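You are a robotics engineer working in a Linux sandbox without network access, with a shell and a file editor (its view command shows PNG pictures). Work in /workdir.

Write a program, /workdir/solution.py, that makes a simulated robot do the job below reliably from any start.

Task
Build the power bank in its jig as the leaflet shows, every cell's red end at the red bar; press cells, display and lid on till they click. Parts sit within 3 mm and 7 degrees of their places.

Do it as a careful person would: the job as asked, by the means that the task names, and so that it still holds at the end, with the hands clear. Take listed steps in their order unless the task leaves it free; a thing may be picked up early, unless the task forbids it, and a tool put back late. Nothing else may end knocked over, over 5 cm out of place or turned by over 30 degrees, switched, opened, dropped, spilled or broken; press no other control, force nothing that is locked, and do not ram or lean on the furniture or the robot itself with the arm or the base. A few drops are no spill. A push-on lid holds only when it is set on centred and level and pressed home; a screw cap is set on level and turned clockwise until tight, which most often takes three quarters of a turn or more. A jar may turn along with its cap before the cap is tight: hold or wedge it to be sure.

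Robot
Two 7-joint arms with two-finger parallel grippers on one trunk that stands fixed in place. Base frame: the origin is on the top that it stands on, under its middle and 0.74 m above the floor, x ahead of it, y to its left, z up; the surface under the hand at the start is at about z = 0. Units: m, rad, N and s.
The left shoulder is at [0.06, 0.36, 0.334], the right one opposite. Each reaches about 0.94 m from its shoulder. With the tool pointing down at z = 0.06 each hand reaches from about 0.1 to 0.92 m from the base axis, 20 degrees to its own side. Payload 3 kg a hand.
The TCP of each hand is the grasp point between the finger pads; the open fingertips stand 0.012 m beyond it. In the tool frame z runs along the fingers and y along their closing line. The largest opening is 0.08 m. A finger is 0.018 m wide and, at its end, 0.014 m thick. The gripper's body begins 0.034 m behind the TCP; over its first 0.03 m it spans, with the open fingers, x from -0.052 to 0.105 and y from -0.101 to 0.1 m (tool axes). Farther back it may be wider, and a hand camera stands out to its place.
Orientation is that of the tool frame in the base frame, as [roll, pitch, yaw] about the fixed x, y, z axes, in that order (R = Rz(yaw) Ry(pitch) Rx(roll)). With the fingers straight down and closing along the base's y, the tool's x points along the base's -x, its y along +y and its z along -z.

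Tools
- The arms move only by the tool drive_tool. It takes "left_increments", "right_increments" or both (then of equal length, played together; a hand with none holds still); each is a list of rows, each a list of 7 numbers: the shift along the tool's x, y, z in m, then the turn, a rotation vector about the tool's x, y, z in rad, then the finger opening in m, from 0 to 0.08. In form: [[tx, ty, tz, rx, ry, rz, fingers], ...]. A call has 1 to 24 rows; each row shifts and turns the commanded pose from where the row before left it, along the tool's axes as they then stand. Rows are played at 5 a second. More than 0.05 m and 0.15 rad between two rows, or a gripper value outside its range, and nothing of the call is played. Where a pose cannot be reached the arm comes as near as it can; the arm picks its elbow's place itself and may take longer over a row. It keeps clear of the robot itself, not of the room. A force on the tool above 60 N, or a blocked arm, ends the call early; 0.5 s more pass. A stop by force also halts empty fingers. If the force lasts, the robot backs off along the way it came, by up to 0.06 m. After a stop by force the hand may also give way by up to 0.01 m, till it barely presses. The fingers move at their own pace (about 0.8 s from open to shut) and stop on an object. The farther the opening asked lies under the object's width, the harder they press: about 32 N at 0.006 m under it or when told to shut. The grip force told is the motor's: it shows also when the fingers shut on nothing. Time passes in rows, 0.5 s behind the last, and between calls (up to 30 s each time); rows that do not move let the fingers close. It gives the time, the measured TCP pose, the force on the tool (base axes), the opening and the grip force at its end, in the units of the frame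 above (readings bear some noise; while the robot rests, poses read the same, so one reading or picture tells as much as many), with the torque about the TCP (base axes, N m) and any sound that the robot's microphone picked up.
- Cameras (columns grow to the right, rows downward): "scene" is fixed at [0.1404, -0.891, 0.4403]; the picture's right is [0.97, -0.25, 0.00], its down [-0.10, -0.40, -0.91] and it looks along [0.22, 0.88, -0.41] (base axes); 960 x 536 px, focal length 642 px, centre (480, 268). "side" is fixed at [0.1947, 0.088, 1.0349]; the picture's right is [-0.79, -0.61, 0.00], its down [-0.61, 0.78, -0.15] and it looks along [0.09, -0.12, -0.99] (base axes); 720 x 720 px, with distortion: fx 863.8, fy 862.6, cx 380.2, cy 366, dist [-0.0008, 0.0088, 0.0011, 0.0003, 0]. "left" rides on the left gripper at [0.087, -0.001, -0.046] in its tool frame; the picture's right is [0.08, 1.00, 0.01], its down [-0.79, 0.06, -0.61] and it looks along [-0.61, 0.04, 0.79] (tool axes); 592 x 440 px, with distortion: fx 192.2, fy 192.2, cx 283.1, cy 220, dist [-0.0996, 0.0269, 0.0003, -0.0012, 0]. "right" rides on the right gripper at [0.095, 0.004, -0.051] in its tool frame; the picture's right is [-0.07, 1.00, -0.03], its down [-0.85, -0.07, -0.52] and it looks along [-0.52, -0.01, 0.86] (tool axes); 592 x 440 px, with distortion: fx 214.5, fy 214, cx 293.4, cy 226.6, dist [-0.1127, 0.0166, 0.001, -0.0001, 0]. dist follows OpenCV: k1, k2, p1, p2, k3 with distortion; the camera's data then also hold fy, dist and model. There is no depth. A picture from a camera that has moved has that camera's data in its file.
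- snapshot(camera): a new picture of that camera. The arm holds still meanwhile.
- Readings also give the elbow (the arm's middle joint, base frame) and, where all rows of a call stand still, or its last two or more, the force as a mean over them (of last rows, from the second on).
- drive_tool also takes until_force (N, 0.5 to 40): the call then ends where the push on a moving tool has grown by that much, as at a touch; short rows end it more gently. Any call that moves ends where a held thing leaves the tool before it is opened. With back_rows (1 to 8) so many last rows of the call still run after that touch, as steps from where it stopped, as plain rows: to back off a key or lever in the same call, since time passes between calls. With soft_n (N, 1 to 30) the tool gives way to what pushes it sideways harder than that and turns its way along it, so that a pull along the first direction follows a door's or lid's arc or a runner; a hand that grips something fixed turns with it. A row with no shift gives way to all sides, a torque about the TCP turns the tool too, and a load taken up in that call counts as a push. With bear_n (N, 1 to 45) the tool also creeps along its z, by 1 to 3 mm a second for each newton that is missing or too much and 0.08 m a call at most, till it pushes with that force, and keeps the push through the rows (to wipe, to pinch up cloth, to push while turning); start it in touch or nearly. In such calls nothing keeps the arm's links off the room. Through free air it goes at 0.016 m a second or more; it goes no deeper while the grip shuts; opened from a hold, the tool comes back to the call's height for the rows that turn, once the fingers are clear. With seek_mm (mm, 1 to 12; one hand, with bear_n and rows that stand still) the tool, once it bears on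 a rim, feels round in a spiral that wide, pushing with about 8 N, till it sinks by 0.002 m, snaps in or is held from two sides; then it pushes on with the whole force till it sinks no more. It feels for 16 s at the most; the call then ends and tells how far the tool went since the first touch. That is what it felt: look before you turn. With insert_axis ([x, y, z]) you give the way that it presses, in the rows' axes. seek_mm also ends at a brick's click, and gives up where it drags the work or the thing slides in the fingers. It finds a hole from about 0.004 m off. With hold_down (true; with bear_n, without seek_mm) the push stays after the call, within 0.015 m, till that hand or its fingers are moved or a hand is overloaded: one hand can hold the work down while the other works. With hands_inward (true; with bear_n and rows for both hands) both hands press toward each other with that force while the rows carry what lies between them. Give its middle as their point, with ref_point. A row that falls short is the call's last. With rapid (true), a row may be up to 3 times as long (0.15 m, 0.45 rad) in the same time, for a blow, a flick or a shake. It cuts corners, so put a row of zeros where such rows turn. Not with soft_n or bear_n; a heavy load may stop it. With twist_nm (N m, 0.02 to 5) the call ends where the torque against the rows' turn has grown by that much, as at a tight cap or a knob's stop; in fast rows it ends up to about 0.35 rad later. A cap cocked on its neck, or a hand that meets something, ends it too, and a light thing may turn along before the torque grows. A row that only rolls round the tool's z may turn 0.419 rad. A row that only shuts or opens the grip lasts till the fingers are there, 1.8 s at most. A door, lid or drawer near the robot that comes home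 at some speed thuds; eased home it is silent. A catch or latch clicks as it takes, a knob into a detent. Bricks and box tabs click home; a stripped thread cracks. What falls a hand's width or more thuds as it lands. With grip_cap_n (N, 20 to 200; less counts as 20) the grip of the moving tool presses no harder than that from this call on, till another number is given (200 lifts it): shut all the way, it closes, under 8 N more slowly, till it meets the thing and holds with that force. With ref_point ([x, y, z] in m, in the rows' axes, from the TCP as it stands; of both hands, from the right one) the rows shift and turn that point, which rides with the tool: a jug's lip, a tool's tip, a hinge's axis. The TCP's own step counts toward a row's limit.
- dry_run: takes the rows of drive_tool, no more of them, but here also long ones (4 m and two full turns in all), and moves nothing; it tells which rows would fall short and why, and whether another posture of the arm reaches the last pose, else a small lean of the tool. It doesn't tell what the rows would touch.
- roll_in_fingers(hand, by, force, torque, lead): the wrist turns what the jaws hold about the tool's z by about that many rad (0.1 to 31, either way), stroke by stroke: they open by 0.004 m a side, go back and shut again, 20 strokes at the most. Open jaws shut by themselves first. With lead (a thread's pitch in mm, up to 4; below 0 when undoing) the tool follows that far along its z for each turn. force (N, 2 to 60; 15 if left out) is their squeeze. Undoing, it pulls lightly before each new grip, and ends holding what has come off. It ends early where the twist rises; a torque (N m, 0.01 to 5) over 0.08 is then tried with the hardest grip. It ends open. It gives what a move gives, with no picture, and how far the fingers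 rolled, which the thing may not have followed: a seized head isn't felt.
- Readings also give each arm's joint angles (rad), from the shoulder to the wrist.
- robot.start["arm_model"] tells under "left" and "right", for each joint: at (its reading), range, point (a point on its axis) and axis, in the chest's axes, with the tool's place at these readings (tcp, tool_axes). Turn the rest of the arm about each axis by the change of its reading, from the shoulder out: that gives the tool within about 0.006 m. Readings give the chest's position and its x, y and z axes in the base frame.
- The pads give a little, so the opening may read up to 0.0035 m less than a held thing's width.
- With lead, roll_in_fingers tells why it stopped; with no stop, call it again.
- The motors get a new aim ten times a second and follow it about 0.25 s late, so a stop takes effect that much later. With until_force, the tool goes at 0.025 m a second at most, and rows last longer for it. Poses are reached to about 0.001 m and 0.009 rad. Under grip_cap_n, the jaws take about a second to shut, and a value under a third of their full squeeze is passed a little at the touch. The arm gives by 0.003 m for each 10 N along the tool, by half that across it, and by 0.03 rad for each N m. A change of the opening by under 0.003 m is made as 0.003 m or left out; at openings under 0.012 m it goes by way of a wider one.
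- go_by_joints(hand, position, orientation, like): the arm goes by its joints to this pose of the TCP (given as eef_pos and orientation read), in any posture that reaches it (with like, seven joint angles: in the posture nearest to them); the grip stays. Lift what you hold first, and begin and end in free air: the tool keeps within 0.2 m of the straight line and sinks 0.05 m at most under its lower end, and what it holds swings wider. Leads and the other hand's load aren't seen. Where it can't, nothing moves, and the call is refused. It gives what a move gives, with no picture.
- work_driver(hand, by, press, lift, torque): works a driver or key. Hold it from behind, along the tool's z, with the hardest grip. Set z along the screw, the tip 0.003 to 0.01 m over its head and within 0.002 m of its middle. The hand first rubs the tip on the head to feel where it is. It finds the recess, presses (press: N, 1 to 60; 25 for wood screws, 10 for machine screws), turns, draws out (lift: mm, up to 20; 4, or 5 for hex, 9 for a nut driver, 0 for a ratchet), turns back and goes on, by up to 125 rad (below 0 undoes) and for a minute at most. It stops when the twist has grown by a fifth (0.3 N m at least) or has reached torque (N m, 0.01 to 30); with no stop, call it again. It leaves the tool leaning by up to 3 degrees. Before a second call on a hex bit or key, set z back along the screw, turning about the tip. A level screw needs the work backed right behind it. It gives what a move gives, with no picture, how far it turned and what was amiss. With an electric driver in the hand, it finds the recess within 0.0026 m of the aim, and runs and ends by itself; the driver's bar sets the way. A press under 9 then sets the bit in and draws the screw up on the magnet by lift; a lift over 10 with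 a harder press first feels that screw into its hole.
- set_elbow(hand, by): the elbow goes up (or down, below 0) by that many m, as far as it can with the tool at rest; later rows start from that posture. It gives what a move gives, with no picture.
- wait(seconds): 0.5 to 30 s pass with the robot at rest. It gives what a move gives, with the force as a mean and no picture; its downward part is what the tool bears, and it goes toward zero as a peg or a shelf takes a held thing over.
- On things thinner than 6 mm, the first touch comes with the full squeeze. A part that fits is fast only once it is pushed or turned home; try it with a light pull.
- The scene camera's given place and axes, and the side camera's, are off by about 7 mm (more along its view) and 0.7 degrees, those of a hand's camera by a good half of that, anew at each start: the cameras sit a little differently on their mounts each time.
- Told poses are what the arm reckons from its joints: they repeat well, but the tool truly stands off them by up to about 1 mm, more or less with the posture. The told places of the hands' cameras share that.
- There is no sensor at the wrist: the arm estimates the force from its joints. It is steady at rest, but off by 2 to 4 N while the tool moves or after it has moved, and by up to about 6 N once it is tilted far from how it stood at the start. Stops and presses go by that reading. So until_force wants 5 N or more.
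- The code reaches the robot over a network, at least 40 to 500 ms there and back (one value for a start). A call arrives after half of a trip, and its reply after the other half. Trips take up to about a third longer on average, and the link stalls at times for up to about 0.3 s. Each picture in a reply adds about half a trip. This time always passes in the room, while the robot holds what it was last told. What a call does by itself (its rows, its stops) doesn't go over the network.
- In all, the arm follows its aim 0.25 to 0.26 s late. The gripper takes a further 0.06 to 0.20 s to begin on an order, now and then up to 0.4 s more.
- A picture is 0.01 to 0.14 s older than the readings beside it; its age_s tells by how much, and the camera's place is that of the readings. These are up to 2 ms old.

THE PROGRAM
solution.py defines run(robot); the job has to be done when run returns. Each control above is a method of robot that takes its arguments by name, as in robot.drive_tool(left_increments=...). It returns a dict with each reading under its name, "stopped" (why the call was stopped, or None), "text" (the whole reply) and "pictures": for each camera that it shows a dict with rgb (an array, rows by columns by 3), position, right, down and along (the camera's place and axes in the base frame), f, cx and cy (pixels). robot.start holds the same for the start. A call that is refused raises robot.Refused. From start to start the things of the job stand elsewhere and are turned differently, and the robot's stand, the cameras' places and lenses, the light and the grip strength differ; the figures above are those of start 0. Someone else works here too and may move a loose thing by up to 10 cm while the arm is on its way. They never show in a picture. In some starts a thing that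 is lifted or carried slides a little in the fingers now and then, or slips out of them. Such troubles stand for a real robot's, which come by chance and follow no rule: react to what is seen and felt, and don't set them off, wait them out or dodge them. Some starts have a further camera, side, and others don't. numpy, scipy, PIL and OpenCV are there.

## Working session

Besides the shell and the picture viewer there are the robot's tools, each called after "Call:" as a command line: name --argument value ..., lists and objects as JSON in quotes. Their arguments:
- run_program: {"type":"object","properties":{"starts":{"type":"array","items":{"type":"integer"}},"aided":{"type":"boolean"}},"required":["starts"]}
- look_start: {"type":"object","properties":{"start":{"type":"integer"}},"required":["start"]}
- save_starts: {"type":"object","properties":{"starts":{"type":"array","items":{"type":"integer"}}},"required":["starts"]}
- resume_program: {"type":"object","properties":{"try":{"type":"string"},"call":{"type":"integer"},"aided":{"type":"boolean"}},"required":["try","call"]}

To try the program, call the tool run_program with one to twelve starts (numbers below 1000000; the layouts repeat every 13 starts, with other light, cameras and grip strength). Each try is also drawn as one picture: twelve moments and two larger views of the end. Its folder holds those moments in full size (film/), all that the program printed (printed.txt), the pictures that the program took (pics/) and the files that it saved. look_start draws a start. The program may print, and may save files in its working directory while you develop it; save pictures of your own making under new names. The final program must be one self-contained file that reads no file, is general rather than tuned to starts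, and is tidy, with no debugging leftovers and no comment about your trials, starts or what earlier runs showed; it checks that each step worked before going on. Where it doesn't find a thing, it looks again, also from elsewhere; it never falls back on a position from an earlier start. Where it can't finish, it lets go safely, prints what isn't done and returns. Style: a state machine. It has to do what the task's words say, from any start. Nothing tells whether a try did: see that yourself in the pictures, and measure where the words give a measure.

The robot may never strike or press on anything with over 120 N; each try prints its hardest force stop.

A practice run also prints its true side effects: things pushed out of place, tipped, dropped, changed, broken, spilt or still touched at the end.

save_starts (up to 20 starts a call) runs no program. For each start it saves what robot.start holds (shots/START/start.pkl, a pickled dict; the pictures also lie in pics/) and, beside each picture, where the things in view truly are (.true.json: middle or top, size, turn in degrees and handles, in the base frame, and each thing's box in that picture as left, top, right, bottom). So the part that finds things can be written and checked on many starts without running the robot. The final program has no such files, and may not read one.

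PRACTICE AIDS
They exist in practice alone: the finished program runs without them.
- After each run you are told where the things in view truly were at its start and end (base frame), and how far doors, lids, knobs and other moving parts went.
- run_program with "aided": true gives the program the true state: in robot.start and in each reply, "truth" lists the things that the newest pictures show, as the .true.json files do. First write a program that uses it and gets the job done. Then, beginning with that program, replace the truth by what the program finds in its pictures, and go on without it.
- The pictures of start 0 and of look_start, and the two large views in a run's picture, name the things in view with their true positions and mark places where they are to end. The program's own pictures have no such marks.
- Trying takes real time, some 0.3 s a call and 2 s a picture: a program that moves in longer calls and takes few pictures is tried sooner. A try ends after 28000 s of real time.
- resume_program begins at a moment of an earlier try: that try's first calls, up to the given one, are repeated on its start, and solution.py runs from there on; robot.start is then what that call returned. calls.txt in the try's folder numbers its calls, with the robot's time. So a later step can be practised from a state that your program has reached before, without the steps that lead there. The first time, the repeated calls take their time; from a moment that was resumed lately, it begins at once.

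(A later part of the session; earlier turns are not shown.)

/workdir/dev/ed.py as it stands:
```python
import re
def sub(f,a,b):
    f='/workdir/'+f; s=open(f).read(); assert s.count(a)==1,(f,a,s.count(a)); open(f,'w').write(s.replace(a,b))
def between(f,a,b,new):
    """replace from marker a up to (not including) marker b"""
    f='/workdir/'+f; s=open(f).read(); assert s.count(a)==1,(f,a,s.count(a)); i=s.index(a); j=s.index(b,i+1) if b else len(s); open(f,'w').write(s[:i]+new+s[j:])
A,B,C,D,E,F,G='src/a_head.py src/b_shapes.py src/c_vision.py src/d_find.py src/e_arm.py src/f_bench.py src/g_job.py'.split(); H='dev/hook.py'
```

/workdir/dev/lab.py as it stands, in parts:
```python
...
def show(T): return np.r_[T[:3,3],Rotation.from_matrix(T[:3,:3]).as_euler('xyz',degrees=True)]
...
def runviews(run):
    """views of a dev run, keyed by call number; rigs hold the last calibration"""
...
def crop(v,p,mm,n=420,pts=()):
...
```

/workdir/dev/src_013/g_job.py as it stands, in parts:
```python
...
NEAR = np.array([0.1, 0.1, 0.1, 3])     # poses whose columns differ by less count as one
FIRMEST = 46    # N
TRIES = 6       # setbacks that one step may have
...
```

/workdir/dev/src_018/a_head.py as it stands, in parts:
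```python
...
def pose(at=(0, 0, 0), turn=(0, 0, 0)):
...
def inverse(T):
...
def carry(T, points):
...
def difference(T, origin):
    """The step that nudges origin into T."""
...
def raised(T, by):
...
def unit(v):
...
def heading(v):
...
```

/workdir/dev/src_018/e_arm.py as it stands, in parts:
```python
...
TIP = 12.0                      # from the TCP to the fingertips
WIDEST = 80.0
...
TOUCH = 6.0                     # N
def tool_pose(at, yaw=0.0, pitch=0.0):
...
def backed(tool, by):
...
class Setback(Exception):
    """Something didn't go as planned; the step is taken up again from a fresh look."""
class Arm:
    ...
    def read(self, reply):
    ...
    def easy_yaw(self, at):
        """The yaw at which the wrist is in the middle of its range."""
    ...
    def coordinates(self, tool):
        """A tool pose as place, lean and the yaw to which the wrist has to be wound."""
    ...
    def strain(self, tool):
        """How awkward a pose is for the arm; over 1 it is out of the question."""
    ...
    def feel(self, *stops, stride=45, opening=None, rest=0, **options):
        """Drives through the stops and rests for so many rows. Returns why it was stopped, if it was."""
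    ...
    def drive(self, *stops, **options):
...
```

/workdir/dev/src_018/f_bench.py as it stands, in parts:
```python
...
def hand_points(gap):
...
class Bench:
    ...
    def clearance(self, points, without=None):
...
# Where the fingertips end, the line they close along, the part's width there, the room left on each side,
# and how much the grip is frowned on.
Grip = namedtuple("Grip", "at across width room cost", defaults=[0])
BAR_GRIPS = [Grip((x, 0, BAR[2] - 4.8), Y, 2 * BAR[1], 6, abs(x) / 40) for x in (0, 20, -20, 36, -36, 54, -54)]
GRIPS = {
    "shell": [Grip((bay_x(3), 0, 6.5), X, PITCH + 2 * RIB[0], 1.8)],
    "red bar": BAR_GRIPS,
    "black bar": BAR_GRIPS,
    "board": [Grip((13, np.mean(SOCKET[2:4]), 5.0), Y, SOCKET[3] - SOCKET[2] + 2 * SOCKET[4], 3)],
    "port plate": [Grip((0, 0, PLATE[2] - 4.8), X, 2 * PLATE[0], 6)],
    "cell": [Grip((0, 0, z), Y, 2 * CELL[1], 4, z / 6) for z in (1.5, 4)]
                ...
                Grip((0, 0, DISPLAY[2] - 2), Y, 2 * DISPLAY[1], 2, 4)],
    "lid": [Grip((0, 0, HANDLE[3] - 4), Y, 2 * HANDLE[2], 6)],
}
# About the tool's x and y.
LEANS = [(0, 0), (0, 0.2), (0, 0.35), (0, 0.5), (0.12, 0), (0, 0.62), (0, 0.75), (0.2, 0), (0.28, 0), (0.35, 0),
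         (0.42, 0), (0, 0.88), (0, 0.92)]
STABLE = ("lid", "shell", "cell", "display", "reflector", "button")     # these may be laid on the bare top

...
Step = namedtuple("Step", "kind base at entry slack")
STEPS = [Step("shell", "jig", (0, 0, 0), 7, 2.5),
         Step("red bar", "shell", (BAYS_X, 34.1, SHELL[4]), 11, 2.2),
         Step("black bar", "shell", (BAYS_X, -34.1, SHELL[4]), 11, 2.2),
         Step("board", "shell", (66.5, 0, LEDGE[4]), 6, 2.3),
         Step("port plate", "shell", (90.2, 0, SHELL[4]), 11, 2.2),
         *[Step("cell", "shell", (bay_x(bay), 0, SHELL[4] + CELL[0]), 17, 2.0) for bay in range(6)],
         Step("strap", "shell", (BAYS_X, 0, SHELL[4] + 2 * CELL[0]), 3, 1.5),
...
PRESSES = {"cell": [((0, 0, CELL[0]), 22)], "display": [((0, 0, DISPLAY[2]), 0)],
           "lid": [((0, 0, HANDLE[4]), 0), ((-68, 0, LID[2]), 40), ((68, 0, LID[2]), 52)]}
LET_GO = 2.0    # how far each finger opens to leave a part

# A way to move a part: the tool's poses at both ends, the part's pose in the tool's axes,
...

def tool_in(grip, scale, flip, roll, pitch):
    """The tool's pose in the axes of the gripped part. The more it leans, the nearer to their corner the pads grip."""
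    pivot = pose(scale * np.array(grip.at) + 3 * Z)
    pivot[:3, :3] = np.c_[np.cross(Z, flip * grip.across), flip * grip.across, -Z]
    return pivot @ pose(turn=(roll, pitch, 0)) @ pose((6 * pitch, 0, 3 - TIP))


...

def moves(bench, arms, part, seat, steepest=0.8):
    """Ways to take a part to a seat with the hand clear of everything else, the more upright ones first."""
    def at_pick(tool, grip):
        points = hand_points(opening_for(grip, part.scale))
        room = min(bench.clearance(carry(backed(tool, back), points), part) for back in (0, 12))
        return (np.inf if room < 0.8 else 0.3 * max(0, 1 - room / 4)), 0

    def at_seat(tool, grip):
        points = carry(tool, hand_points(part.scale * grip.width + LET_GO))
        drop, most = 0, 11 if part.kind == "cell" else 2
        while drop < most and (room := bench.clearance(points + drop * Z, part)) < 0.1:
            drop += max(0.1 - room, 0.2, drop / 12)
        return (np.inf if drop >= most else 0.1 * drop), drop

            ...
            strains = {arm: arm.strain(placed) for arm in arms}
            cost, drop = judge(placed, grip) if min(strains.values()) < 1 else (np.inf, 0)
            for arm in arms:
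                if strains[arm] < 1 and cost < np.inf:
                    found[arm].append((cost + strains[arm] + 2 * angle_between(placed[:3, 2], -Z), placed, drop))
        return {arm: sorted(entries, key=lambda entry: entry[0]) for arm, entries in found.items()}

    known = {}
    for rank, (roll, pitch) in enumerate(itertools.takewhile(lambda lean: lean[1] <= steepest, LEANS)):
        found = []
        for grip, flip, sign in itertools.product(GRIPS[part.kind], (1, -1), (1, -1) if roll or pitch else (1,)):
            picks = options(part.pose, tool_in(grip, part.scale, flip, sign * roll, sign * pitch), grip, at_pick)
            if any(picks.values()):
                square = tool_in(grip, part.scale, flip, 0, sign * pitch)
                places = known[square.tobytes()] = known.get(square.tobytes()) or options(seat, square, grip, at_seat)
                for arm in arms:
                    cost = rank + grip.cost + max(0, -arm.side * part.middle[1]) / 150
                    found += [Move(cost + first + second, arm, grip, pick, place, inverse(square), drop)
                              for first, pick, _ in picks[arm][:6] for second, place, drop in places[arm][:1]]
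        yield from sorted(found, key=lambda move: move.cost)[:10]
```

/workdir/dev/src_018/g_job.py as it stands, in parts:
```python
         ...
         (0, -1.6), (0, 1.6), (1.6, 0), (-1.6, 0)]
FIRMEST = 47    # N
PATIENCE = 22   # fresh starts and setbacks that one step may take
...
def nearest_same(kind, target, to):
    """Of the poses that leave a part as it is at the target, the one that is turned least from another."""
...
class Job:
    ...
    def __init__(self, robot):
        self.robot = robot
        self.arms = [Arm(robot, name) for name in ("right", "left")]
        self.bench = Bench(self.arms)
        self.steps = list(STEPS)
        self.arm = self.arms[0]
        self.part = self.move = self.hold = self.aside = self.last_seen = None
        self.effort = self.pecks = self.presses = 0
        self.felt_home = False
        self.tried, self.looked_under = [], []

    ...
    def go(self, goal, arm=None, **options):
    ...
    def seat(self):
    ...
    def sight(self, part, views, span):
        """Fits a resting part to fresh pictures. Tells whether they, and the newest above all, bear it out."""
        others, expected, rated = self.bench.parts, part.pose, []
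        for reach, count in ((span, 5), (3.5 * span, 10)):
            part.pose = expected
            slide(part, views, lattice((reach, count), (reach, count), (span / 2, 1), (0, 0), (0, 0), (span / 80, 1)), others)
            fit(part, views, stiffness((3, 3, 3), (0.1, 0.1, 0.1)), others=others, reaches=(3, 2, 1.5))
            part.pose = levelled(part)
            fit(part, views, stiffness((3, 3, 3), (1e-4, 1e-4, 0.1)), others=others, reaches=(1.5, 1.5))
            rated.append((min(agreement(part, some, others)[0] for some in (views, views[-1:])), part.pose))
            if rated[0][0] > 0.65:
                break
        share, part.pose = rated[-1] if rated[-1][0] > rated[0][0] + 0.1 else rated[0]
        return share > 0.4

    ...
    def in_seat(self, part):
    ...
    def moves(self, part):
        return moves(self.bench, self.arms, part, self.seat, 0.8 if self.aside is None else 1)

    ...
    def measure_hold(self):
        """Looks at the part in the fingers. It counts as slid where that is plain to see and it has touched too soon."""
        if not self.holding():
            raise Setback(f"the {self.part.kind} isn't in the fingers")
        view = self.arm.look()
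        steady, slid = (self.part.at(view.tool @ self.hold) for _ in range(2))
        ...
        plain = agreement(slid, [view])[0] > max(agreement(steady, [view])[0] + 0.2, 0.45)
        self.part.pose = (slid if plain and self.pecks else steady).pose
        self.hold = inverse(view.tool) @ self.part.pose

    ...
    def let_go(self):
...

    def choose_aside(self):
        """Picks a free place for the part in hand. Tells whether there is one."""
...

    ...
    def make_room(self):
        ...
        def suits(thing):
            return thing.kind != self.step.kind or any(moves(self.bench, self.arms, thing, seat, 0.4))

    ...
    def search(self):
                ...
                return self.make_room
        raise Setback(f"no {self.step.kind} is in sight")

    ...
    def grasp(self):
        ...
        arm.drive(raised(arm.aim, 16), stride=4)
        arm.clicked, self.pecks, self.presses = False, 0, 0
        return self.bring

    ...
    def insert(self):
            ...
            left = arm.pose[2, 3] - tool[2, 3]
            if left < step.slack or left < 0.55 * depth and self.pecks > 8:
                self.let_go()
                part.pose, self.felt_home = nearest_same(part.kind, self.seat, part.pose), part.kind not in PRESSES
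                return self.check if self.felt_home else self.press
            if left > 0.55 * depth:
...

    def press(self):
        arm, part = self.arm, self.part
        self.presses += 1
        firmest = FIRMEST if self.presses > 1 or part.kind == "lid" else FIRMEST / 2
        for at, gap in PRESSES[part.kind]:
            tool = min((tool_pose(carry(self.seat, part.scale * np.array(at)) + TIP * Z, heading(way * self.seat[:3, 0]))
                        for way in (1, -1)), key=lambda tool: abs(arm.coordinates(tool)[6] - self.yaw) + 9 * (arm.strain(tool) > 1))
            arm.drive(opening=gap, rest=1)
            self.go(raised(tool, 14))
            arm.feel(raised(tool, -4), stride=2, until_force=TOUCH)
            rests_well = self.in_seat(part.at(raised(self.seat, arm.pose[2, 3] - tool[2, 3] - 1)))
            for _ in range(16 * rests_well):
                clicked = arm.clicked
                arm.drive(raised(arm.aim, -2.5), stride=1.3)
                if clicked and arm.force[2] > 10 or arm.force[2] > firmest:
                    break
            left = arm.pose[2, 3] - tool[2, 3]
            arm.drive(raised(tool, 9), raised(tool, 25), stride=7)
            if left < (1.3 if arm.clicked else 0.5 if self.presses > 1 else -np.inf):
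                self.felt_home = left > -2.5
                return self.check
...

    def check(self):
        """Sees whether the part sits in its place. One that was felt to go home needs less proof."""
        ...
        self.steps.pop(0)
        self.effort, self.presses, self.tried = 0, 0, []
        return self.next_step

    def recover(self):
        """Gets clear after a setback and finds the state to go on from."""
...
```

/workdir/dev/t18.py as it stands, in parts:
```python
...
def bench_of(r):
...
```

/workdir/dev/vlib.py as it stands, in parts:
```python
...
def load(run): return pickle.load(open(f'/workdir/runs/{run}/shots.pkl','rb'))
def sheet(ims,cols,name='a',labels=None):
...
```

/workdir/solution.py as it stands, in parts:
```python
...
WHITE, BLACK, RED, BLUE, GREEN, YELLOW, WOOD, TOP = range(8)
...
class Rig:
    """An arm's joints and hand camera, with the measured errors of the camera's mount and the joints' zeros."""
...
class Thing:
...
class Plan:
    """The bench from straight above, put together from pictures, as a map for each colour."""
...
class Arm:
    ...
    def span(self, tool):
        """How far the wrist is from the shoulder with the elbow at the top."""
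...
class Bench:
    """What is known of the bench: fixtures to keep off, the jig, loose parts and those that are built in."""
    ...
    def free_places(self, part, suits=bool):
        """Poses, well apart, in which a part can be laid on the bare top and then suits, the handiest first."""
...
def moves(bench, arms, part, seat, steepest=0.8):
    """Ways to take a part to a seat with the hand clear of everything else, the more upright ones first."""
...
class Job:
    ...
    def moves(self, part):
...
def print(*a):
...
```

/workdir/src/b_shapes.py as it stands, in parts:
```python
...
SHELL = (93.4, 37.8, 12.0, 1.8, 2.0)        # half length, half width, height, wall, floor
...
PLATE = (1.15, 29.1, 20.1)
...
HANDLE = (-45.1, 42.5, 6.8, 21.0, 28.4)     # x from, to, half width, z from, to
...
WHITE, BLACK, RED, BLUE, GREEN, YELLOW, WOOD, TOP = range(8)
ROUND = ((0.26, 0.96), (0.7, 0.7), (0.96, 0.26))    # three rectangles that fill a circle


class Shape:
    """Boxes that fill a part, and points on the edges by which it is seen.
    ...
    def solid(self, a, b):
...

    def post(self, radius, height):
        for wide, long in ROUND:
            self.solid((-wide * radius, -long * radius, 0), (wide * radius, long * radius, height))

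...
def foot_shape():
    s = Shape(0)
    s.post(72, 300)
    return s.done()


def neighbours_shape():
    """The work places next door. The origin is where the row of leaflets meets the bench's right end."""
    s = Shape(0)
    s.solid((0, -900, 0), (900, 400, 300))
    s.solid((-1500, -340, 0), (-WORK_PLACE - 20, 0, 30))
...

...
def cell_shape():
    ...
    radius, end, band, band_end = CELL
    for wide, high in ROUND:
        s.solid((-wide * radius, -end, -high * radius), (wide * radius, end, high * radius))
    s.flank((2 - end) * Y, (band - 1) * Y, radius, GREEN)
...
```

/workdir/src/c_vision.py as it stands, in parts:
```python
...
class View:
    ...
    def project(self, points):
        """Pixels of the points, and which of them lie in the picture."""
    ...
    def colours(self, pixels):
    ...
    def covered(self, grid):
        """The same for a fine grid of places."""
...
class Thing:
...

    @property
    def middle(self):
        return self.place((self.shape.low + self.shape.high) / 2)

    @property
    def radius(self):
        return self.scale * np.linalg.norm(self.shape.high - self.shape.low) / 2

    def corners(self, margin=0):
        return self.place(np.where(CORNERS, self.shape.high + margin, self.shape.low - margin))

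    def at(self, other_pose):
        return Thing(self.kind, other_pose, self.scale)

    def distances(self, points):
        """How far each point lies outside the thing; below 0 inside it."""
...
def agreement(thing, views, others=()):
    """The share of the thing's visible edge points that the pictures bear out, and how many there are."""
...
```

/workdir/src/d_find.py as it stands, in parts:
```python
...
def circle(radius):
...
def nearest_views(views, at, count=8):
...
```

View /workdir/v/a.png

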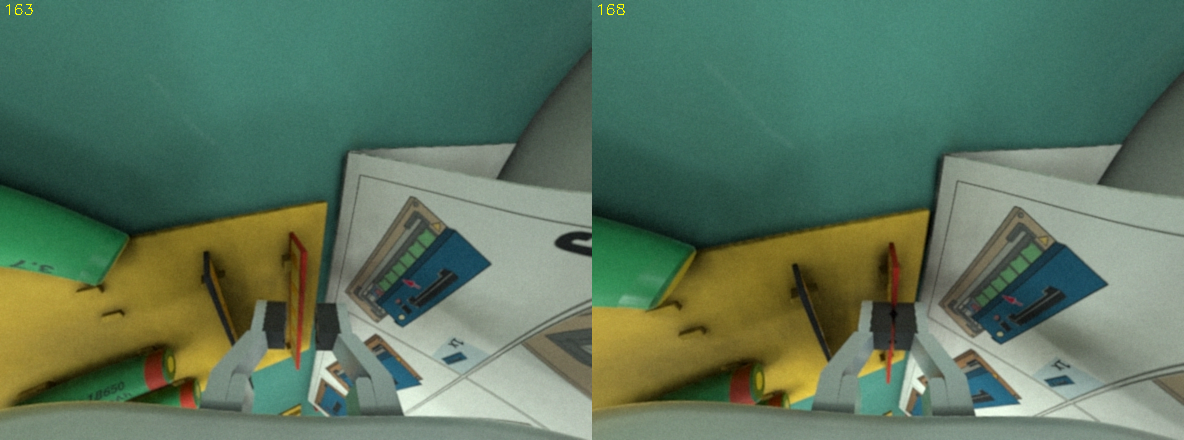

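```bash
cd /workdir
cat > /tmp/e.py <<'E'
exec(open('/workdir/dev/ed.py').read())
sub(B,'''"""The work places next door. The origin is where the row of leaflets meets the bench's right end."""
    s = Shape(0)
''','''"""The wall and the work places next door. The origin is where the row of leaflets meets the bench's right end."""
    s = Shape(0)
    s.solid((-1500, 180, 0), (900, 900, 1200))
''')
sub(F,'''room = min(bench.clearance(carry(backed(tool, back), points), part) for back in (0, 12))''','''room = min(bench.clearance(carry(backed(tool, back), points), part) for back in (0, 12))
        room = room if room < 0.8 or part.distances(carry(tool, points)).min() > 0.3 else 0''')
sub(F,'''# and how much the grip is frowned on.
Grip = namedtuple("Grip", "at across width room cost", defaults=[0])''','''# how much the grip is frowned on, how far the hand may be rolled, and the side of the part that it comes from.
Grip = namedtuple("Grip", "at across width room cost roll side", defaults=[0, 1, Z])''')
sub(F,'''[Grip((0, 0, PLATE[2] - 4.8), X, 2 * PLATE[0], 6)],''','''[Grip((0, 0, PLATE[2] - 4.8), X, 2 * PLATE[0], 6, roll=0.12),
                   Grip((0, 0, PLATE[2] - 6), Y, 2 * PLATE[1], 4, 3, roll=0)],''')
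sub(F,'''    pivot = pose(scale * np.array(grip.at) + 3 * Z)
    pivot[:3, :3] = np.c_[np.cross(Z, flip * grip.across), flip * grip.across, -Z]''','''    pivot = pose(scale * np.array(grip.at) + 3 * grip.side)
    pivot[:3, :3] = np.c_[np.cross(grip.side, flip * grip.across), flip * grip.across, -grip.side]''')
sub(F,'''        for grip, flip, sign in itertools.product(GRIPS[part.kind], (1, -1), (1, -1) if roll or pitch else (1,)):''','''        grips = [grip for grip in GRIPS[part.kind] if roll <= grip.roll]
        for grip, flip, sign in itertools.product(grips, (1, -1), (1, -1) if roll or pitch else (1,)):''')
sub(F,'''drop, most = 0, 11 if part.kind == "cell" else 2''','''drop, most = (CELL_REST, 11) if part.kind == "cell" else (0, 2)''')
sub(F,'''LET_GO = 2.0    # how far each finger opens to leave a part
''','''CELL_REST = 6.0     # how far above its seat a cell lies till it is pressed
LET_GO = 2.0        # how far each finger opens to leave a part
''')
sub(F,'34.1, SHELL[4]), 11, 2.2),\n         Step("black','34.1, SHELL[4]), 11, 5.5),\n         Step("black')
sub(F,'-34.1, SHELL[4]), 11, 2.2)','-34.1, SHELL[4]), 11, 5.5)')
sub(F,'(90.2, 0, SHELL[4]), 11, 2.2)','(90.2, 0, SHELL[4]), 11, 5.5)')
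sub(F,'17, 2.0) for bay','17, 4.5) for bay')
sub(G,'FIRMEST = 47 ','FIRMEST = 46 ')
sub(G,'''rated.append((min(agreement(part, some, others)[0] for some in (views, views[-1:])), part.pose))''','''rated.append((min(agreement(part, views, others)[0], 2 * agreement(part, views[-1:], others)[0]), part.pose))''')
sub(G,'''It counts as slid where that is plain to see and it has touched too soon."""''','''A small one counts as slid only once it has touched too soon."""''')
sub(G,'''(slid if plain and self.pecks else steady)''','''(slid if plain and (self.pecks or slid.radius > 90) else steady)''')
sub(G,'''        arm.clicked, self.pecks, self.presses = False, 0, 0
''','''        self.pecks = self.presses = 0
''')
sub(G,'''            if left < step.slack or left < 0.55 * depth and self.pecks > 8:
                self.let_go()
                part.pose, self.felt_home = nearest_same(part.kind, self.seat, part.pose), part.kind not in PRESSES
                return self.check if self.felt_home else self.press''','''            if left < step.slack or left < 0.55 * depth and (self.pecks > 8 or self.clicked):
                self.let_go()
                part.pose, self.felt_home = nearest_same(part.kind, self.seat, part.pose), left < 2.5
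                return self.press if part.kind in PRESSES else self.check''')
between(G,'    def press(self):','    def check(self):','''    def press(self):
        """Presses the part till it clicks, if it rests no higher than one that is set on well."""
        arm, part = self.arm, self.part
        self.presses += 1
        for at, gap in PRESSES[part.kind]:
            tool = min((tool_pose(carry(self.seat, part.scale * np.array(at)) + TIP * Z, heading(way * self.seat[:3, 0]))
                        for way in (1, -1)), key=lambda tool: abs(arm.coordinates(tool)[6] - self.yaw) + 9 * (arm.strain(tool) > 1))
            arm.drive(opening=gap, rest=1)
            self.go(raised(tool, 14))
            touched = arm.feel(raised(tool, -5), stride=2, until_force=TOUCH)
            if touched and self.in_seat(part.at(raised(self.seat, arm.pose[2, 3] - tool[2, 3] - 1))):
                self.bear_down()
            left = arm.pose[2, 3] - tool[2, 3]
            arm.drive(raised(tool, max(left, 9)), raised(tool, 25), stride=7)
            self.felt_home = -2.5 < left < 2.8 and (self.clicked or self.presses > 1 and left < 0.5)
            if self.felt_home and left < 1.3:
                break
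        return self.check

''')
sub(G,'''    def choose_aside(self):''','''    @property
    def clicked(self):
        return any(arm.clicked for arm in self.arms)

    def bear_down(self):
        """Pushes ever harder, without drifting sideways, till a step after the click or up to the firmest push."""
        arm, start = self.arm, self.arm.pose
        for _ in range(20):
            clicked, step = self.clicked, np.clip((FIRMEST - arm.force[2]) / 6, 1.2, 2.5)
            stopped = arm.feel(pose((*difference(start, arm.pose)[:2] / 2, -step)) @ arm.aim, stride=1.3)
            if stopped or arm.force[2] > (10 if clicked else FIRMEST):
                return

    def choose_aside(self):''')
sub(G,'''        self.effort, self.presses, self.tried = 0, 0, []
        return self.next_step''','''        self.effort, self.presses, self.tried = 0, 0, []
        for arm in self.arms:
            arm.clicked = False
        return self.next_step''')
sub(G,'''        raise Setback(f"no {self.step.kind} is in sight")''','''        bench.doubted = []
        raise Setback(f"no {self.step.kind} is in sight")''')
E
python /tmp/e.py; cat dev/t11.py | head -30; ls runs/018_start32/state* | tail -13 | head -3; grep -n "== step 14" runs/018_start32/log.txt | head -1; grep -A12 "== step 14" runs/018_start32/log.txt | head -14 | cut -c1-200
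```

```text
exec(open('lab.py').read())
def plan_all(k):
    b,arms=offline_bench(k); out=[]
    for st in STEPS:
        base=next(t for t in b.parts if t.kind==st.base); seat=base.pose@pose(b.scale*np.array(st.at)); W=[t for t in b.loose if t.kind==st.kind]
        if not W: out.append(st.kind+':MISSING'); continue
        for x in b.in_the_way(W[0].at(seat)):
            if x not in W: out.append(x.kind+':inway'); x.pose=pose((330,-450,x.pose[2,3]-15))
        M=[(next(moves(b,arms,t,seat),None),t) for t in W]; m,t=min(M,key=lambda e:e[0].cost if e[0] else 99)
        if m is None:
            free=pose((330,np.clip(t.middle[1],-250,250),b.level+40),heading(t.pose[:3,0])*Z); m=next(moves(b,arms,t,free,1),None)
            out.append(f'{st.kind}:'+(f'stage {m.cost:.1f}' if m else f'NONE {t.middle.round()}'))
        elif m.cost>2: out.append(f'{st.kind}:{m.cost:.1f}')
        b.loose.remove(t); t.pose=seat; b.built.append(t)
    print(k,out)
for k in LAY: plan_all(k)
runs/018_start32/state479.pkl
runs/018_start32/state525.pkl
runs/018_start32/state578.pkl
232:== step 14 button call 700 t 1102
== step 14 button call 700 t 1102
    [701] dry right hand would fall short: row 6 (row 6: the arm would meet the robot's body; short by 0.018 m and 0.0 rad; another posture of the arm reaches the last pose)
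    [702] dry right hand would fall short: row 6 (row 6: the arm would meet the robot's body; short by 0.018 m and 0.0 rad; another posture of the arm reaches the last pose)
    [703] dry right hand would fall short: row 6 (row 6: the arm would meet the robot's body; short by 0.018 m and 0.0 rad; another posture of the arm reaches the last pose)
    [704] dry right hand would fall short: row 6 (row 6: the arm would meet the robot's body; short by 0.018 m and 0.0 rad; another posture of the arm reaches the last pose)
    [705] dry right hand would fall short: row 5 (row 5: the arm would meet the robot's body; short by 0.022 m and 0.0 rad; another posture of the arm reaches the last pose)
    [706] dry right hand would fall short: row 5 (row 5: the arm would meet the robot's body; short by 0.022 m and 0.0 rad; another posture of the arm reaches the last pose)
    [707] dry right hand would fall short: row 5 (row 5: the arm would meet the robot's body; short by 0.022 m and 0.0 rad; another posture of the arm reaches the last pose)
    [708] dry right hand would fall short: row 5 (row 5: the arm would meet the robot's body; short by 0.022 m and 0.0 rad; another posture of the arm reaches the last pose)
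    [709] dry right hand would fall short: row 6 (row 6: the arm would meet the robot's body; short by 0.019 m and 0.0 rad; another posture of the arm reaches the last pose)
    [710] dry right hand would fall short: row 6 (row 6: the arm would meet the robot's body; short by 0.019 m and 0.0 rad; another posture of the arm reaches the last pose)
    [711] dry right hand would fall short: row 6 (row 6: the arm would meet the robot's body; short by 0.019 m and 0.0 rad; another posture of the arm reaches the last pose)
    [712] dry right hand would fall short: row 6 (row 6: the arm would meet the robot's body; short by 0.019 m and 0.0 rad; another posture of the arm reaches the last pose)
--
```

```bash
cd /workdir && tail -32 runs/016_start6/solution.py | cut -c1-220; head -c 2500 runs/016_start6/printed.txt; ls runs/016_start6; cat >> dev/lab.py <<'E'
def state_bench(run,n):
    d=pickle.load(open(f'/workdir/runs/{run}/state{n}.pkl','rb')); arms=[]
    for av,rv in d['arms']:
        a=Arm.__new__(Arm); vars(a).update(av); a.rig=Rig(None,None); vars(a.rig).update(rv); arms.append(a)
    b=Bench(arms); b.level,b.scale,b.jig=d['level'],d['scale'],Thing(*d['jig'])
    for k in('fixtures','loose','built'): setattr(b,k,[Thing(*t) for t in d[k]])
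    b.plan=Plan([],b.level+10); b.plan.maps[TOP]=d['top'].astype(np.float32); return b,arms
E
cd dev; python -c "
exec(open('lab.py').read())
b,arms=state_bench('018_start32',700); p=[t for t in b.loose if t.kind=='button'][0]; print(p.middle,b.level,b.scale)
at=next(b.free_places(p))
for m in moves(b,arms,p,at,1): print(round(m.cost,1),m.arm.name,m.grip.at[2],m.arm.coordinates(m.pick),round(m.arm.span(m.pick)))
"
```

```text
        elif _STATE not in('next_step','insert','press','check','start'): log(' ',_STATE,'->',r and r.__name__)
        return r
    names=[n for n in list(vars(Job))]; names=names[names.index('start'):]
    for n in names:
        if not n.startswith('_'): _wrap(Job,n,state)
    if RESUME: job.start=job.next_step
    try: job.run()
    except Exception: log(traceback.format_exc()); raise
    finally: log('END left',len(job.steps),'calls',robot.n,f't {time.time()-_T0:.0f}',{k:round(v) for k,v in robot.t.items()})
UNTIL=99; RESUME=''
def run(robot):
    global _LOG
    _LOG=open('log.txt','w')
    job=Job(robot); job.start(); R,L=job.arms; job.bench.level=-9
    out=[]
    for arm,other in((R,L),(L,R)):
        other.drive(tool_pose((370,460*other.side,380),-other.side*np.pi/2))
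        if other is R: other.drive(tool_pose((300,-700,480),0),tool_pose((60,-800,480),-0.8))
        arm.drive(tool_pose((340,200*arm.side,200),0))
        for name,at in(('button',(158,-399,-2)),('display',(130,-55,-3)),('near',(78,-160,6))):
            if arm is L and name=='near': continue
            for pitch in(0,.25,.4,.55,.7,.85,1,1.15):
                if pitch<.3 and (name!='button' or arm is R): continue
                row=''
                for yaw in turns(210,15)-np.radians(105):
                    T=backed(tool_pose(at,yaw,pitch),TIP)
                    poses=arm.between(arm.aim,[raised(backed(T,100),50),backed(T,60),T],900,2.0); r=robot.dry_run(**arm.rows(poses[:24])[0])
                    bad=[v for k,v in r.items() if 'fall short' in k]; out.append((arm.name,name,pitch,yaw,bad))
                    t=str(bad); row+=' '+('ok' if not bad else ('B' if 'body' in t else 'O' if 'other arm' in t else 'J')+('p' if 'another posture' in t else '-'))+('s' if arm.strain(T)>1 else ' ')+('c' if job.bench.clea
                log(arm.name[0],f'{name:8s}{pitch:5.2f}',row)
    pickle.dump(out,open('dry.pkl','wb'))
_STATE='x'
calls.txt
dry.pkl
film
film.png
log.txt
pics
printed.txt
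solution.py
[ 159.1  -399.2    -2.36] -9.818069529733826 1.0531321463819847
17.9 right 9.2 [ 162.87 -398.64   13.12   -0.13    0.91    0.      0.15] 247
17.9 right 9.2 [ 162.87 -398.64   13.12   -0.13    0.91    0.      0.15] 247
18.0 right 9.2 [ 162.6  -397.68   13.12   -0.36    0.84    0.      0.41] 237
18.0 right 9.2 [ 162.6  -397.68   13.12   -0.36    0.84    0.      0.41] 237
19.5 right 10.8 [ 162.87 -398.64   14.8    -0.13    0.91    0.      0.15] 246
19.5 right 10.8 [ 162.87 -398.64   14.8    -0.13    0.91    0.      0.15] 246
19.5 right 10.8 [ 162.6  -397.68   14.8    -0.36    0.84    0.      0.41] 236
19.5 right 10.8 [ 162.6  -397.68   14.8    -0.36    0.84    0.      0.41] 236
```

```bash
cd /workdir && head -8 runs/016_start6/log.txt; grep "^l button" runs/016_start6/log.txt; python -c "
import pickle,re,numpy as np
for a,n,p,y,b in pickle.load(open('runs/016_start6/dry.pkl','rb')):
    if a=='right' and n=='button' and p in(.7,.85,1) and -80<np.degrees(y)<40: print(p,round(np.degrees(y)),re.findall(r'short by ([\d.]+)',str(b)),end='; ')
"; cd dev; python -c "
exec(open('lab.py').read())
V,_=runviews('018_start32'); P=np.array([159,-399,-2.]); vs=nearest_views([V[n] for n in V.S if n<150],P,3)
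s=pickle.load(open('../shots/6/start.pkl','rb'))
sheet([crop(v,P,110,400) for v in vs[:2]]+[s['pictures']['scene']['rgb'][100:500,100:500]],3)
"
```

```text
r button   0.40  J-sc B-sc B-sc B- c B- c B- c B- c B- c B- c B-sc B-sc J-sc J-sc J-sc
r button   0.55  B-sc B- c B- c B- c B- c B- c B- c B- c B- c B- c B- c J-sc J-sc J-sc
r button   0.70  B- c B- c B- c B- c B- c B- c B- c B- c B- c B- c B- c B- c J-sc J-sc
r button   0.85  B- c B- c B- c B- c B- c B- c B- c B- c B- c B- c B- c B- c B- c J-sc
r button   1.00  B- c B- c B- c ok c ok c ok c ok c ok c ok c B- c B- c B- c B- c B-sc
r button   1.15  J- c B- c Bp c ok c ok c ok c ok c ok c ok c ok c B- c B- c B- c B- c
r display  0.40  J- c Jp c Jpsc Jpsc oksc oksc ok c ok c ok   ok c ok c B- c B- c B- c
r display  0.55  Jp c Jp   Jpsc Jpsc oksc oksc ok c ok c ok   ok   ok c ok c B- c B- c
l button   0.00  O-sc O-sc O-sc O-sc O-sc O-sc O-sc O-sc O-sc O-sc O-sc O-sc O-sc O-sc
l button   0.25  O-sc O-sc O-sc O-sc O-sc O-sc O-sc O-sc O-sc O-sc O-sc O-sc O-sc O-sc
l button   0.40  O-sc O-sc O-sc O-sc O-sc O-sc O-sc O-sc O-sc O-sc O-sc O-sc O-sc O-sc
l button   0.55  O-sc O-sc O-sc O-sc J-sc J-sc J-sc B-sc B-sc O-sc O-sc B-sc O-sc O-sc
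l button   0.70  O-sc O-sc O-sc J-sc J-sc J-sc J-sc J-sc B-sc B-sc B-sc B-sc B-sc B-sc
l button   0.85  O-sc O-sc O-sc J-sc J-sc J-sc J-sc J-sc B-sc B-sc B-sc B-sc B-sc B-sc
l button   1.00  O-sc O-sc O-sc J-sc J-sc J-sc J-sc J-sc B-sc B-sc B-sc B-sc B-sc J-sc
l button   1.15  O-sc O-sc O-sc J-sc J-sc J-sc J-sc J-sc oksc oksc B-sc B-sc J-sc J-sc
0.7 -75 ['0.068']; 0.7 -60 ['0.053']; 0.7 -45 ['0.049']; 0.7 -30 ['0.044']; 0.7 -15 ['0.046']; 0.7 0 ['0.05']; 0.7 15 ['0.055']; 0.7 30 ['0.008']; 0.85 -75 ['0.071']; 0.85 -60 ['0.024']; 0.85 -45 ['0.019']; 0.85 -30 ['0.015']; 0.85 -15 ['0.018']; 0.85 0 ['0.021']; 0.85 15 ['0.025']; 0.85 30 ['0.054']; 1 -75 ['0.072']; 1 -60 []; 1 -45 []; 1 -30 []; 1 -15 []; 1 0 []; 1 15 []; 1 30 ['0.019']; 
```

View /workdir/v/a.png

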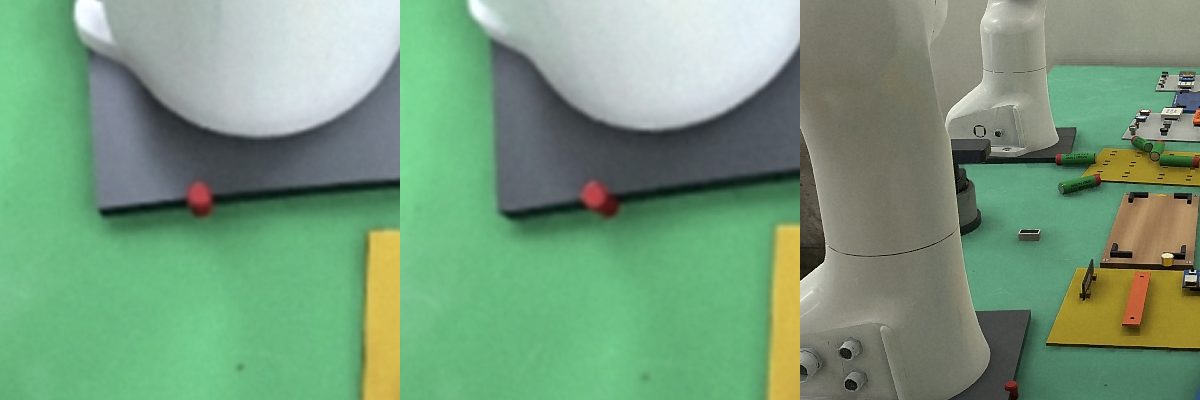

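```bash
cd /workdir && cat > /tmp/e.py <<'E'
exec(open('/workdir/dev/ed.py').read())
sub(B,'''ROUND = ((0.26, 0.96), (0.7, 0.7), (0.96, 0.26))    # three rectangles that fill a circle
''','''

def rounded(radius, count=3):
    """Half sizes of so many rectangles that fill a circle."""
    angles = (np.arange(count) + 0.5) * np.pi / 2 / count
    return radius * np.c_[np.sin(angles), np.cos(angles)]
''')
sub(B,'''    def post(self, radius, height):
        for wide, long in ROUND:
            self.solid((-wide * radius, -long * radius, 0), (wide * radius, long * radius, height))''','''    def post(self, radius, height, count=3):
        for x, y in rounded(radius, count):
            self.solid((-x, -y, 0), (x, y, height))''')
sub(B,'''    for wide, high in ROUND:
        s.solid((-wide * radius, -end, -high * radius), (wide * radius, end, high * radius))''','''    for x, z in rounded(radius):
        s.solid((-x, -end, -z), (x, end, z))''')
sub(B,'s.post(72, 300)','s.post(82, 300, 8)')
between(F,"# About the tool's x and y.",'STABLE =','''# Turns about the tool's x and y, and how far off the middle the part lies till the fingers close and sweep it there.
LEANS = [(0, 0, 0), (0, 0.2, 0), (0, 0.35, 0), (0, 0.5, 0), (0.12, 0, 0), (0, 0.62, 0), (0, 0.75, 0), (0.2, 0, 0),
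         (0.28, 0, 0), (0.35, 0, 0), (0.42, 0, 0)]
ROUGH_LEANS = LEANS + [(0, pitch, sweep) for pitch in (0, 0.5, 0.75, 0.85) for sweep in (14, -14, 28, -28)]
''')
between(F,'def tool_in(','def moves(','''def tool_in(grip, scale, flip, roll, pitch, sweep):
    """The tool's pose in the axes of the gripped part. The more it leans, the nearer to their corner the pads grip."""
    pivot = pose(scale * np.array(grip.at) + 3 * grip.side)
    pivot[:3, :3] = np.c_[np.cross(grip.side, flip * grip.across), flip * grip.across, -grip.side]
    return pivot @ pose(turn=(roll, pitch, 0)) @ pose((6 * pitch, sweep, 3 - TIP))


def opening_for(grip, scale):
    return min(scale * grip.width + 2 * grip.room, WIDEST)


''')
sub(F,'def moves(bench, arms, part, seat, steepest=0.8):','def moves(bench, arms, part, seat, leans=LEANS):')
sub(F,'''    for rank, (roll, pitch) in enumerate(itertools.takewhile(lambda lean: lean[1] <= steepest, LEANS)):''','''    for rank, (roll, pitch, sweep) in enumerate(leans):''')
sub(F,'''grips = [grip for grip in GRIPS[part.kind] if roll <= grip.roll]''','''grips = [grip._replace(room=grip.room + abs(sweep)) for grip in GRIPS[part.kind] if roll <= grip.roll]''')
sub(F,'flip, sign * roll, sign * pitch), grip, at_pick)','flip, sign * roll, sign * pitch, sweep), grip, at_pick)')
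sub(F,'flip, 0, sign * pitch)','flip, 0, sign * pitch, 0)')
sub(G,'0.8 if self.aside is None else 1)','LEANS if self.aside is None else ROUGH_LEANS)')
sub(G,'thing, seat, 0.4))','thing, seat, LEANS[:3]))')
sub(F,'''"lid": [Grip((0, 0, HANDLE[3] - 4), Y, 2 * HANDLE[2], 6)],''','''"lid": [Grip((0, 0, HANDLE[3] - depth), Y, 2 * HANDLE[2], room, 4 - depth) for depth, room in ((4, 6), (0, 4))],''')
E
python /tmp/e.py; cd dev; python -c "
exec(open('lab.py').read())
def pr(ms,k=12):
    for m in itertools.islice(ms,k): print('  ',round(m.cost,1),m.arm.name,np.array(m.grip.at),m.grip.width,m.grip.room,m.arm.coordinates(m.pick)[[0,1,2,3,4,6]],round(m.arm.span(m.pick)),round(m.arm.span(m.place)))
b,arms=state_bench('018_start32',700); p=[t for t in b.loose if t.kind=='button'][0]
t=time.time(); pr(list(moves(b,arms,p,next(b.free_places(p)),ROUGH_LEANS))[::4]); print(time.time()-t)
b,arms=state_bench('018_start34',603); p=[t for t in b.loose if t.kind=='lid'][0]; print('lid')
for at in itertools.islice(b.free_places(p),2): print(show(at)); pr(moves(b,arms,p,at,ROUGH_LEANS),3)
b,arms=state_bench('018_start27',246); p=[t for t in b.loose if t.kind=='port plate'][0]; print('plate')
pr(moves(b,arms,p,b.built[0].pose@pose(b.scale*np.array(STEPS[4].at))))
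"
```

```text
   33.4 right [ 0.   0.  10.8] 10.8 30 [ 173.32 -423.55   14.73   -0.34    0.78    0.41] 228 467
2.429245710372925
lid
[202.   -60.01  -4.52   0.     0.   -98.01]
[ 490.   -460.     -4.52    0.      0.   -138.12]
plate
   8.2 right [ 0.   0.  14.1] 58.2 4 [ 248.71 -352.39   25.33   -0.02    0.35    3.2 ] 196 193
   9.7 right [ 0.   0.  14.1] 58.2 4 [ 249.28 -352.35   25.49   -0.03    0.5     3.2 ] 228 197
```

```bash
cd /workdir && python - <<'E'
exec(open('/workdir/dev/ed.py').read())
sub(B,'    s.post(82, 300, 8)','    s.post(82, 60, 8)\n    s.post(76, 300, 8)')
E
cd dev; python -c "
exec(open('lab.py').read())
b,arms=state_bench('018_start34',603); p=[t for t in b.loose if t.kind=='lid'][0]; print(show(p.pose)); R=arms[0]
for g in GRIPS['lid']:
  for lean in [(0,.2,0),(0,.35,0),(0,.5,0),(0,.62,0),(.2,0,0),(.28,0,0)]:
    for flip in (1,-1):
      for sg in (1,-1):
        T=p.pose@tool_in(g,p.scale,flip,sg*lean[0],sg*lean[1],0); P=carry(T,hand_points(opening_for(g,p.scale)))
        if R.span(T)>170: print(g.at[2],lean,flip,sg,round(R.span(T)),round(R.strain(T),2),round(R.coordinates(T)[6]-R.easy_yaw(T[:3,3]),2),round(b.clearance(P,p),1),round(p.distances(P).min(),1))
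b,arms=state_bench('018_start32',700); p=[t for t in b.loose if t.kind=='button'][0]
print([(round(m.cost,1),round(m.arm.coordinates(m.pick)[6],2)) for m in moves(b,arms,p,next(b.free_places(p)),ROUGH_LEANS)][::2])
"
```

```text
[ 259.03 -411.02   -2.02   -0.     -0.    -57.9 ]
17.0 (0, 0.2, 0) 1 1 175 1.12 -1.54 9.5 2.4
17.0 (0, 0.2, 0) -1 -1 175 1.12 1.6 9.5 2.4
17.0 (0, 0.35, 0) 1 1 198 0.86 -1.54 -12.2 1.7
17.0 (0, 0.35, 0) -1 -1 198 0.86 1.6 -12.2 1.7
17.0 (0, 0.5, 0) 1 1 225 0.61 -1.54 -40.1 1.4
17.0 (0, 0.5, 0) -1 -1 225 0.61 1.6 -40.1 0.3
17.0 (0, 0.62, 0) 1 1 248 0.43 -1.54 -63.9 1.4
17.0 (0, 0.62, 0) -1 -1 248 0.43 1.6 -63.9 -3.7
17.0 (0.2, 0, 0) 1 1 175 1.12 -1.55 9.5 -1.7
17.0 (0.2, 0, 0) -1 -1 175 1.12 1.59 9.5 -1.7
17.0 (0.28, 0, 0) 1 1 186 0.98 -1.55 9.5 -3.8
17.0 (0.28, 0, 0) -1 -1 186 0.98 1.59 9.5 -3.8
21.0 (0, 0.2, 0) 1 1 173 1.15 -1.54 9.5 4.0
21.0 (0, 0.2, 0) -1 -1 173 1.15 1.6 9.5 4.0
21.0 (0, 0.35, 0) 1 1 196 0.88 -1.54 -8.6 4.0
21.0 (0, 0.35, 0) -1 -1 196 0.88 1.6 -8.6 4.0
21.0 (0, 0.5, 0) 1 1 223 0.62 -1.54 -37.3 4.0
21.0 (0, 0.5, 0) -1 -1 223 0.62 1.6 -37.3 4.0
21.0 (0, 0.62, 0) 1 1 247 0.44 -1.54 -61.5 4.0
21.0 (0, 0.62, 0) -1 -1 247 0.44 1.6 -61.5 -5.6
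21.0 (0.2, 0, 0) 1 1 173 1.15 -1.55 9.5 3.0
21.0 (0.2, 0, 0) -1 -1 173 1.15 1.59 9.5 3.0
21.0 (0.28, 0, 0) 1 1 184 1.01 -1.55 9.5 1.0
21.0 (0.28, 0, 0) -1 -1 184 1.01 1.59 9.5 1.0
[(np.float64(30.1), np.float64(0.15)), (np.float64(31.7), np.float64(0.15)), (np.float64(33.3), np.float64(0.15)), (np.float64(33.4), np.float64(0.41))]
```

```bash
cd /workdir/dev; python -c "
exec(open('lab.py').read())
ims=[]
for k in (2,4,8,10,14,19):
    p=pickle.load(open(f'../shots/{k}/start.pkl','rb'))['pictures']['scene']; d=np.array([.42,-.72,.08])-p['position']; u=p['cx']+p['f']*(d@p['right'])/(d@p['along']); v=p['cy']+p['f']*(d@p['down'])/(d@p['along'])
    ims.append(cv2.resize(cv2.getRectSubPix(p['rgb'],(320,220),(u,v)),(480,330),interpolation=cv2.INTER_CUBIC))
sheet(ims,3)
"
```

```text
(no output)
```

View /workdir/v/a.png

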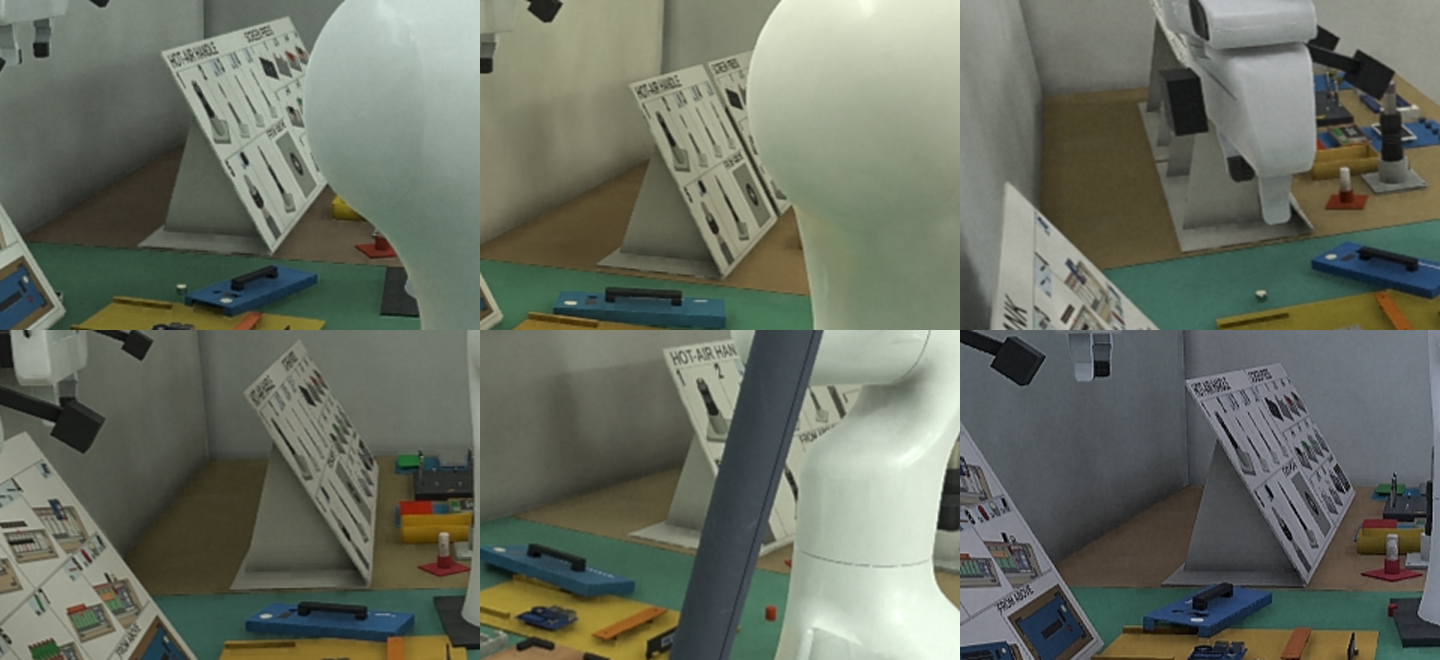

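```bash
cd /workdir/dev; cat > t19.py <<'E'
exec(open('t18.py').read().split("def test")[0])
ims=[]
for s in (28,31,34,35):
    b,W,T=bench_of(f'018_start{s}'); row=b.fixtures[4].pose
    x,y=np.meshgrid(np.arange(-150,350,1.5),np.arange(100,-600,-1.5)); P=carry(row,np.dstack([x,y,0*x])); P[...,2]=b.level
    tot=0;wt=0
    for v in W:
        px,seen=v.project(P); w=(seen&~v.covered(P))*unit(v.eye-P)[...,2]**16; tot=tot+v.colours(px)*w[...,None]; wt=wt+w
    im=np.clip(1.3*tot/(wt[...,None]+1e-30),0,255).astype(np.uint8)
    for d in range(0,-600,-100): im[int((100-d)/1.5),::6]=(255,0,0)
    for d in (0,100,200): im[::6,int((150+d)/1.5)]=(255,0,0)
    ims.append(im); print(carry(inverse(row),[(60,-360,0),(60,360,0)]))
sheet(ims,4)
E
python t19.py
```

```text
[[ -94.29 -451.14   -2.74]
 [-812.81 -497.2    -2.75]]
[[-130.2  -446.27    2.76]
 [-850.14 -436.78    2.75]]
[[-194.67 -456.05   -0.88]
 [-912.58 -510.82   -0.88]]
[[-159.63 -475.24   -1.71]
 [-877.2  -416.17   -1.72]]
```

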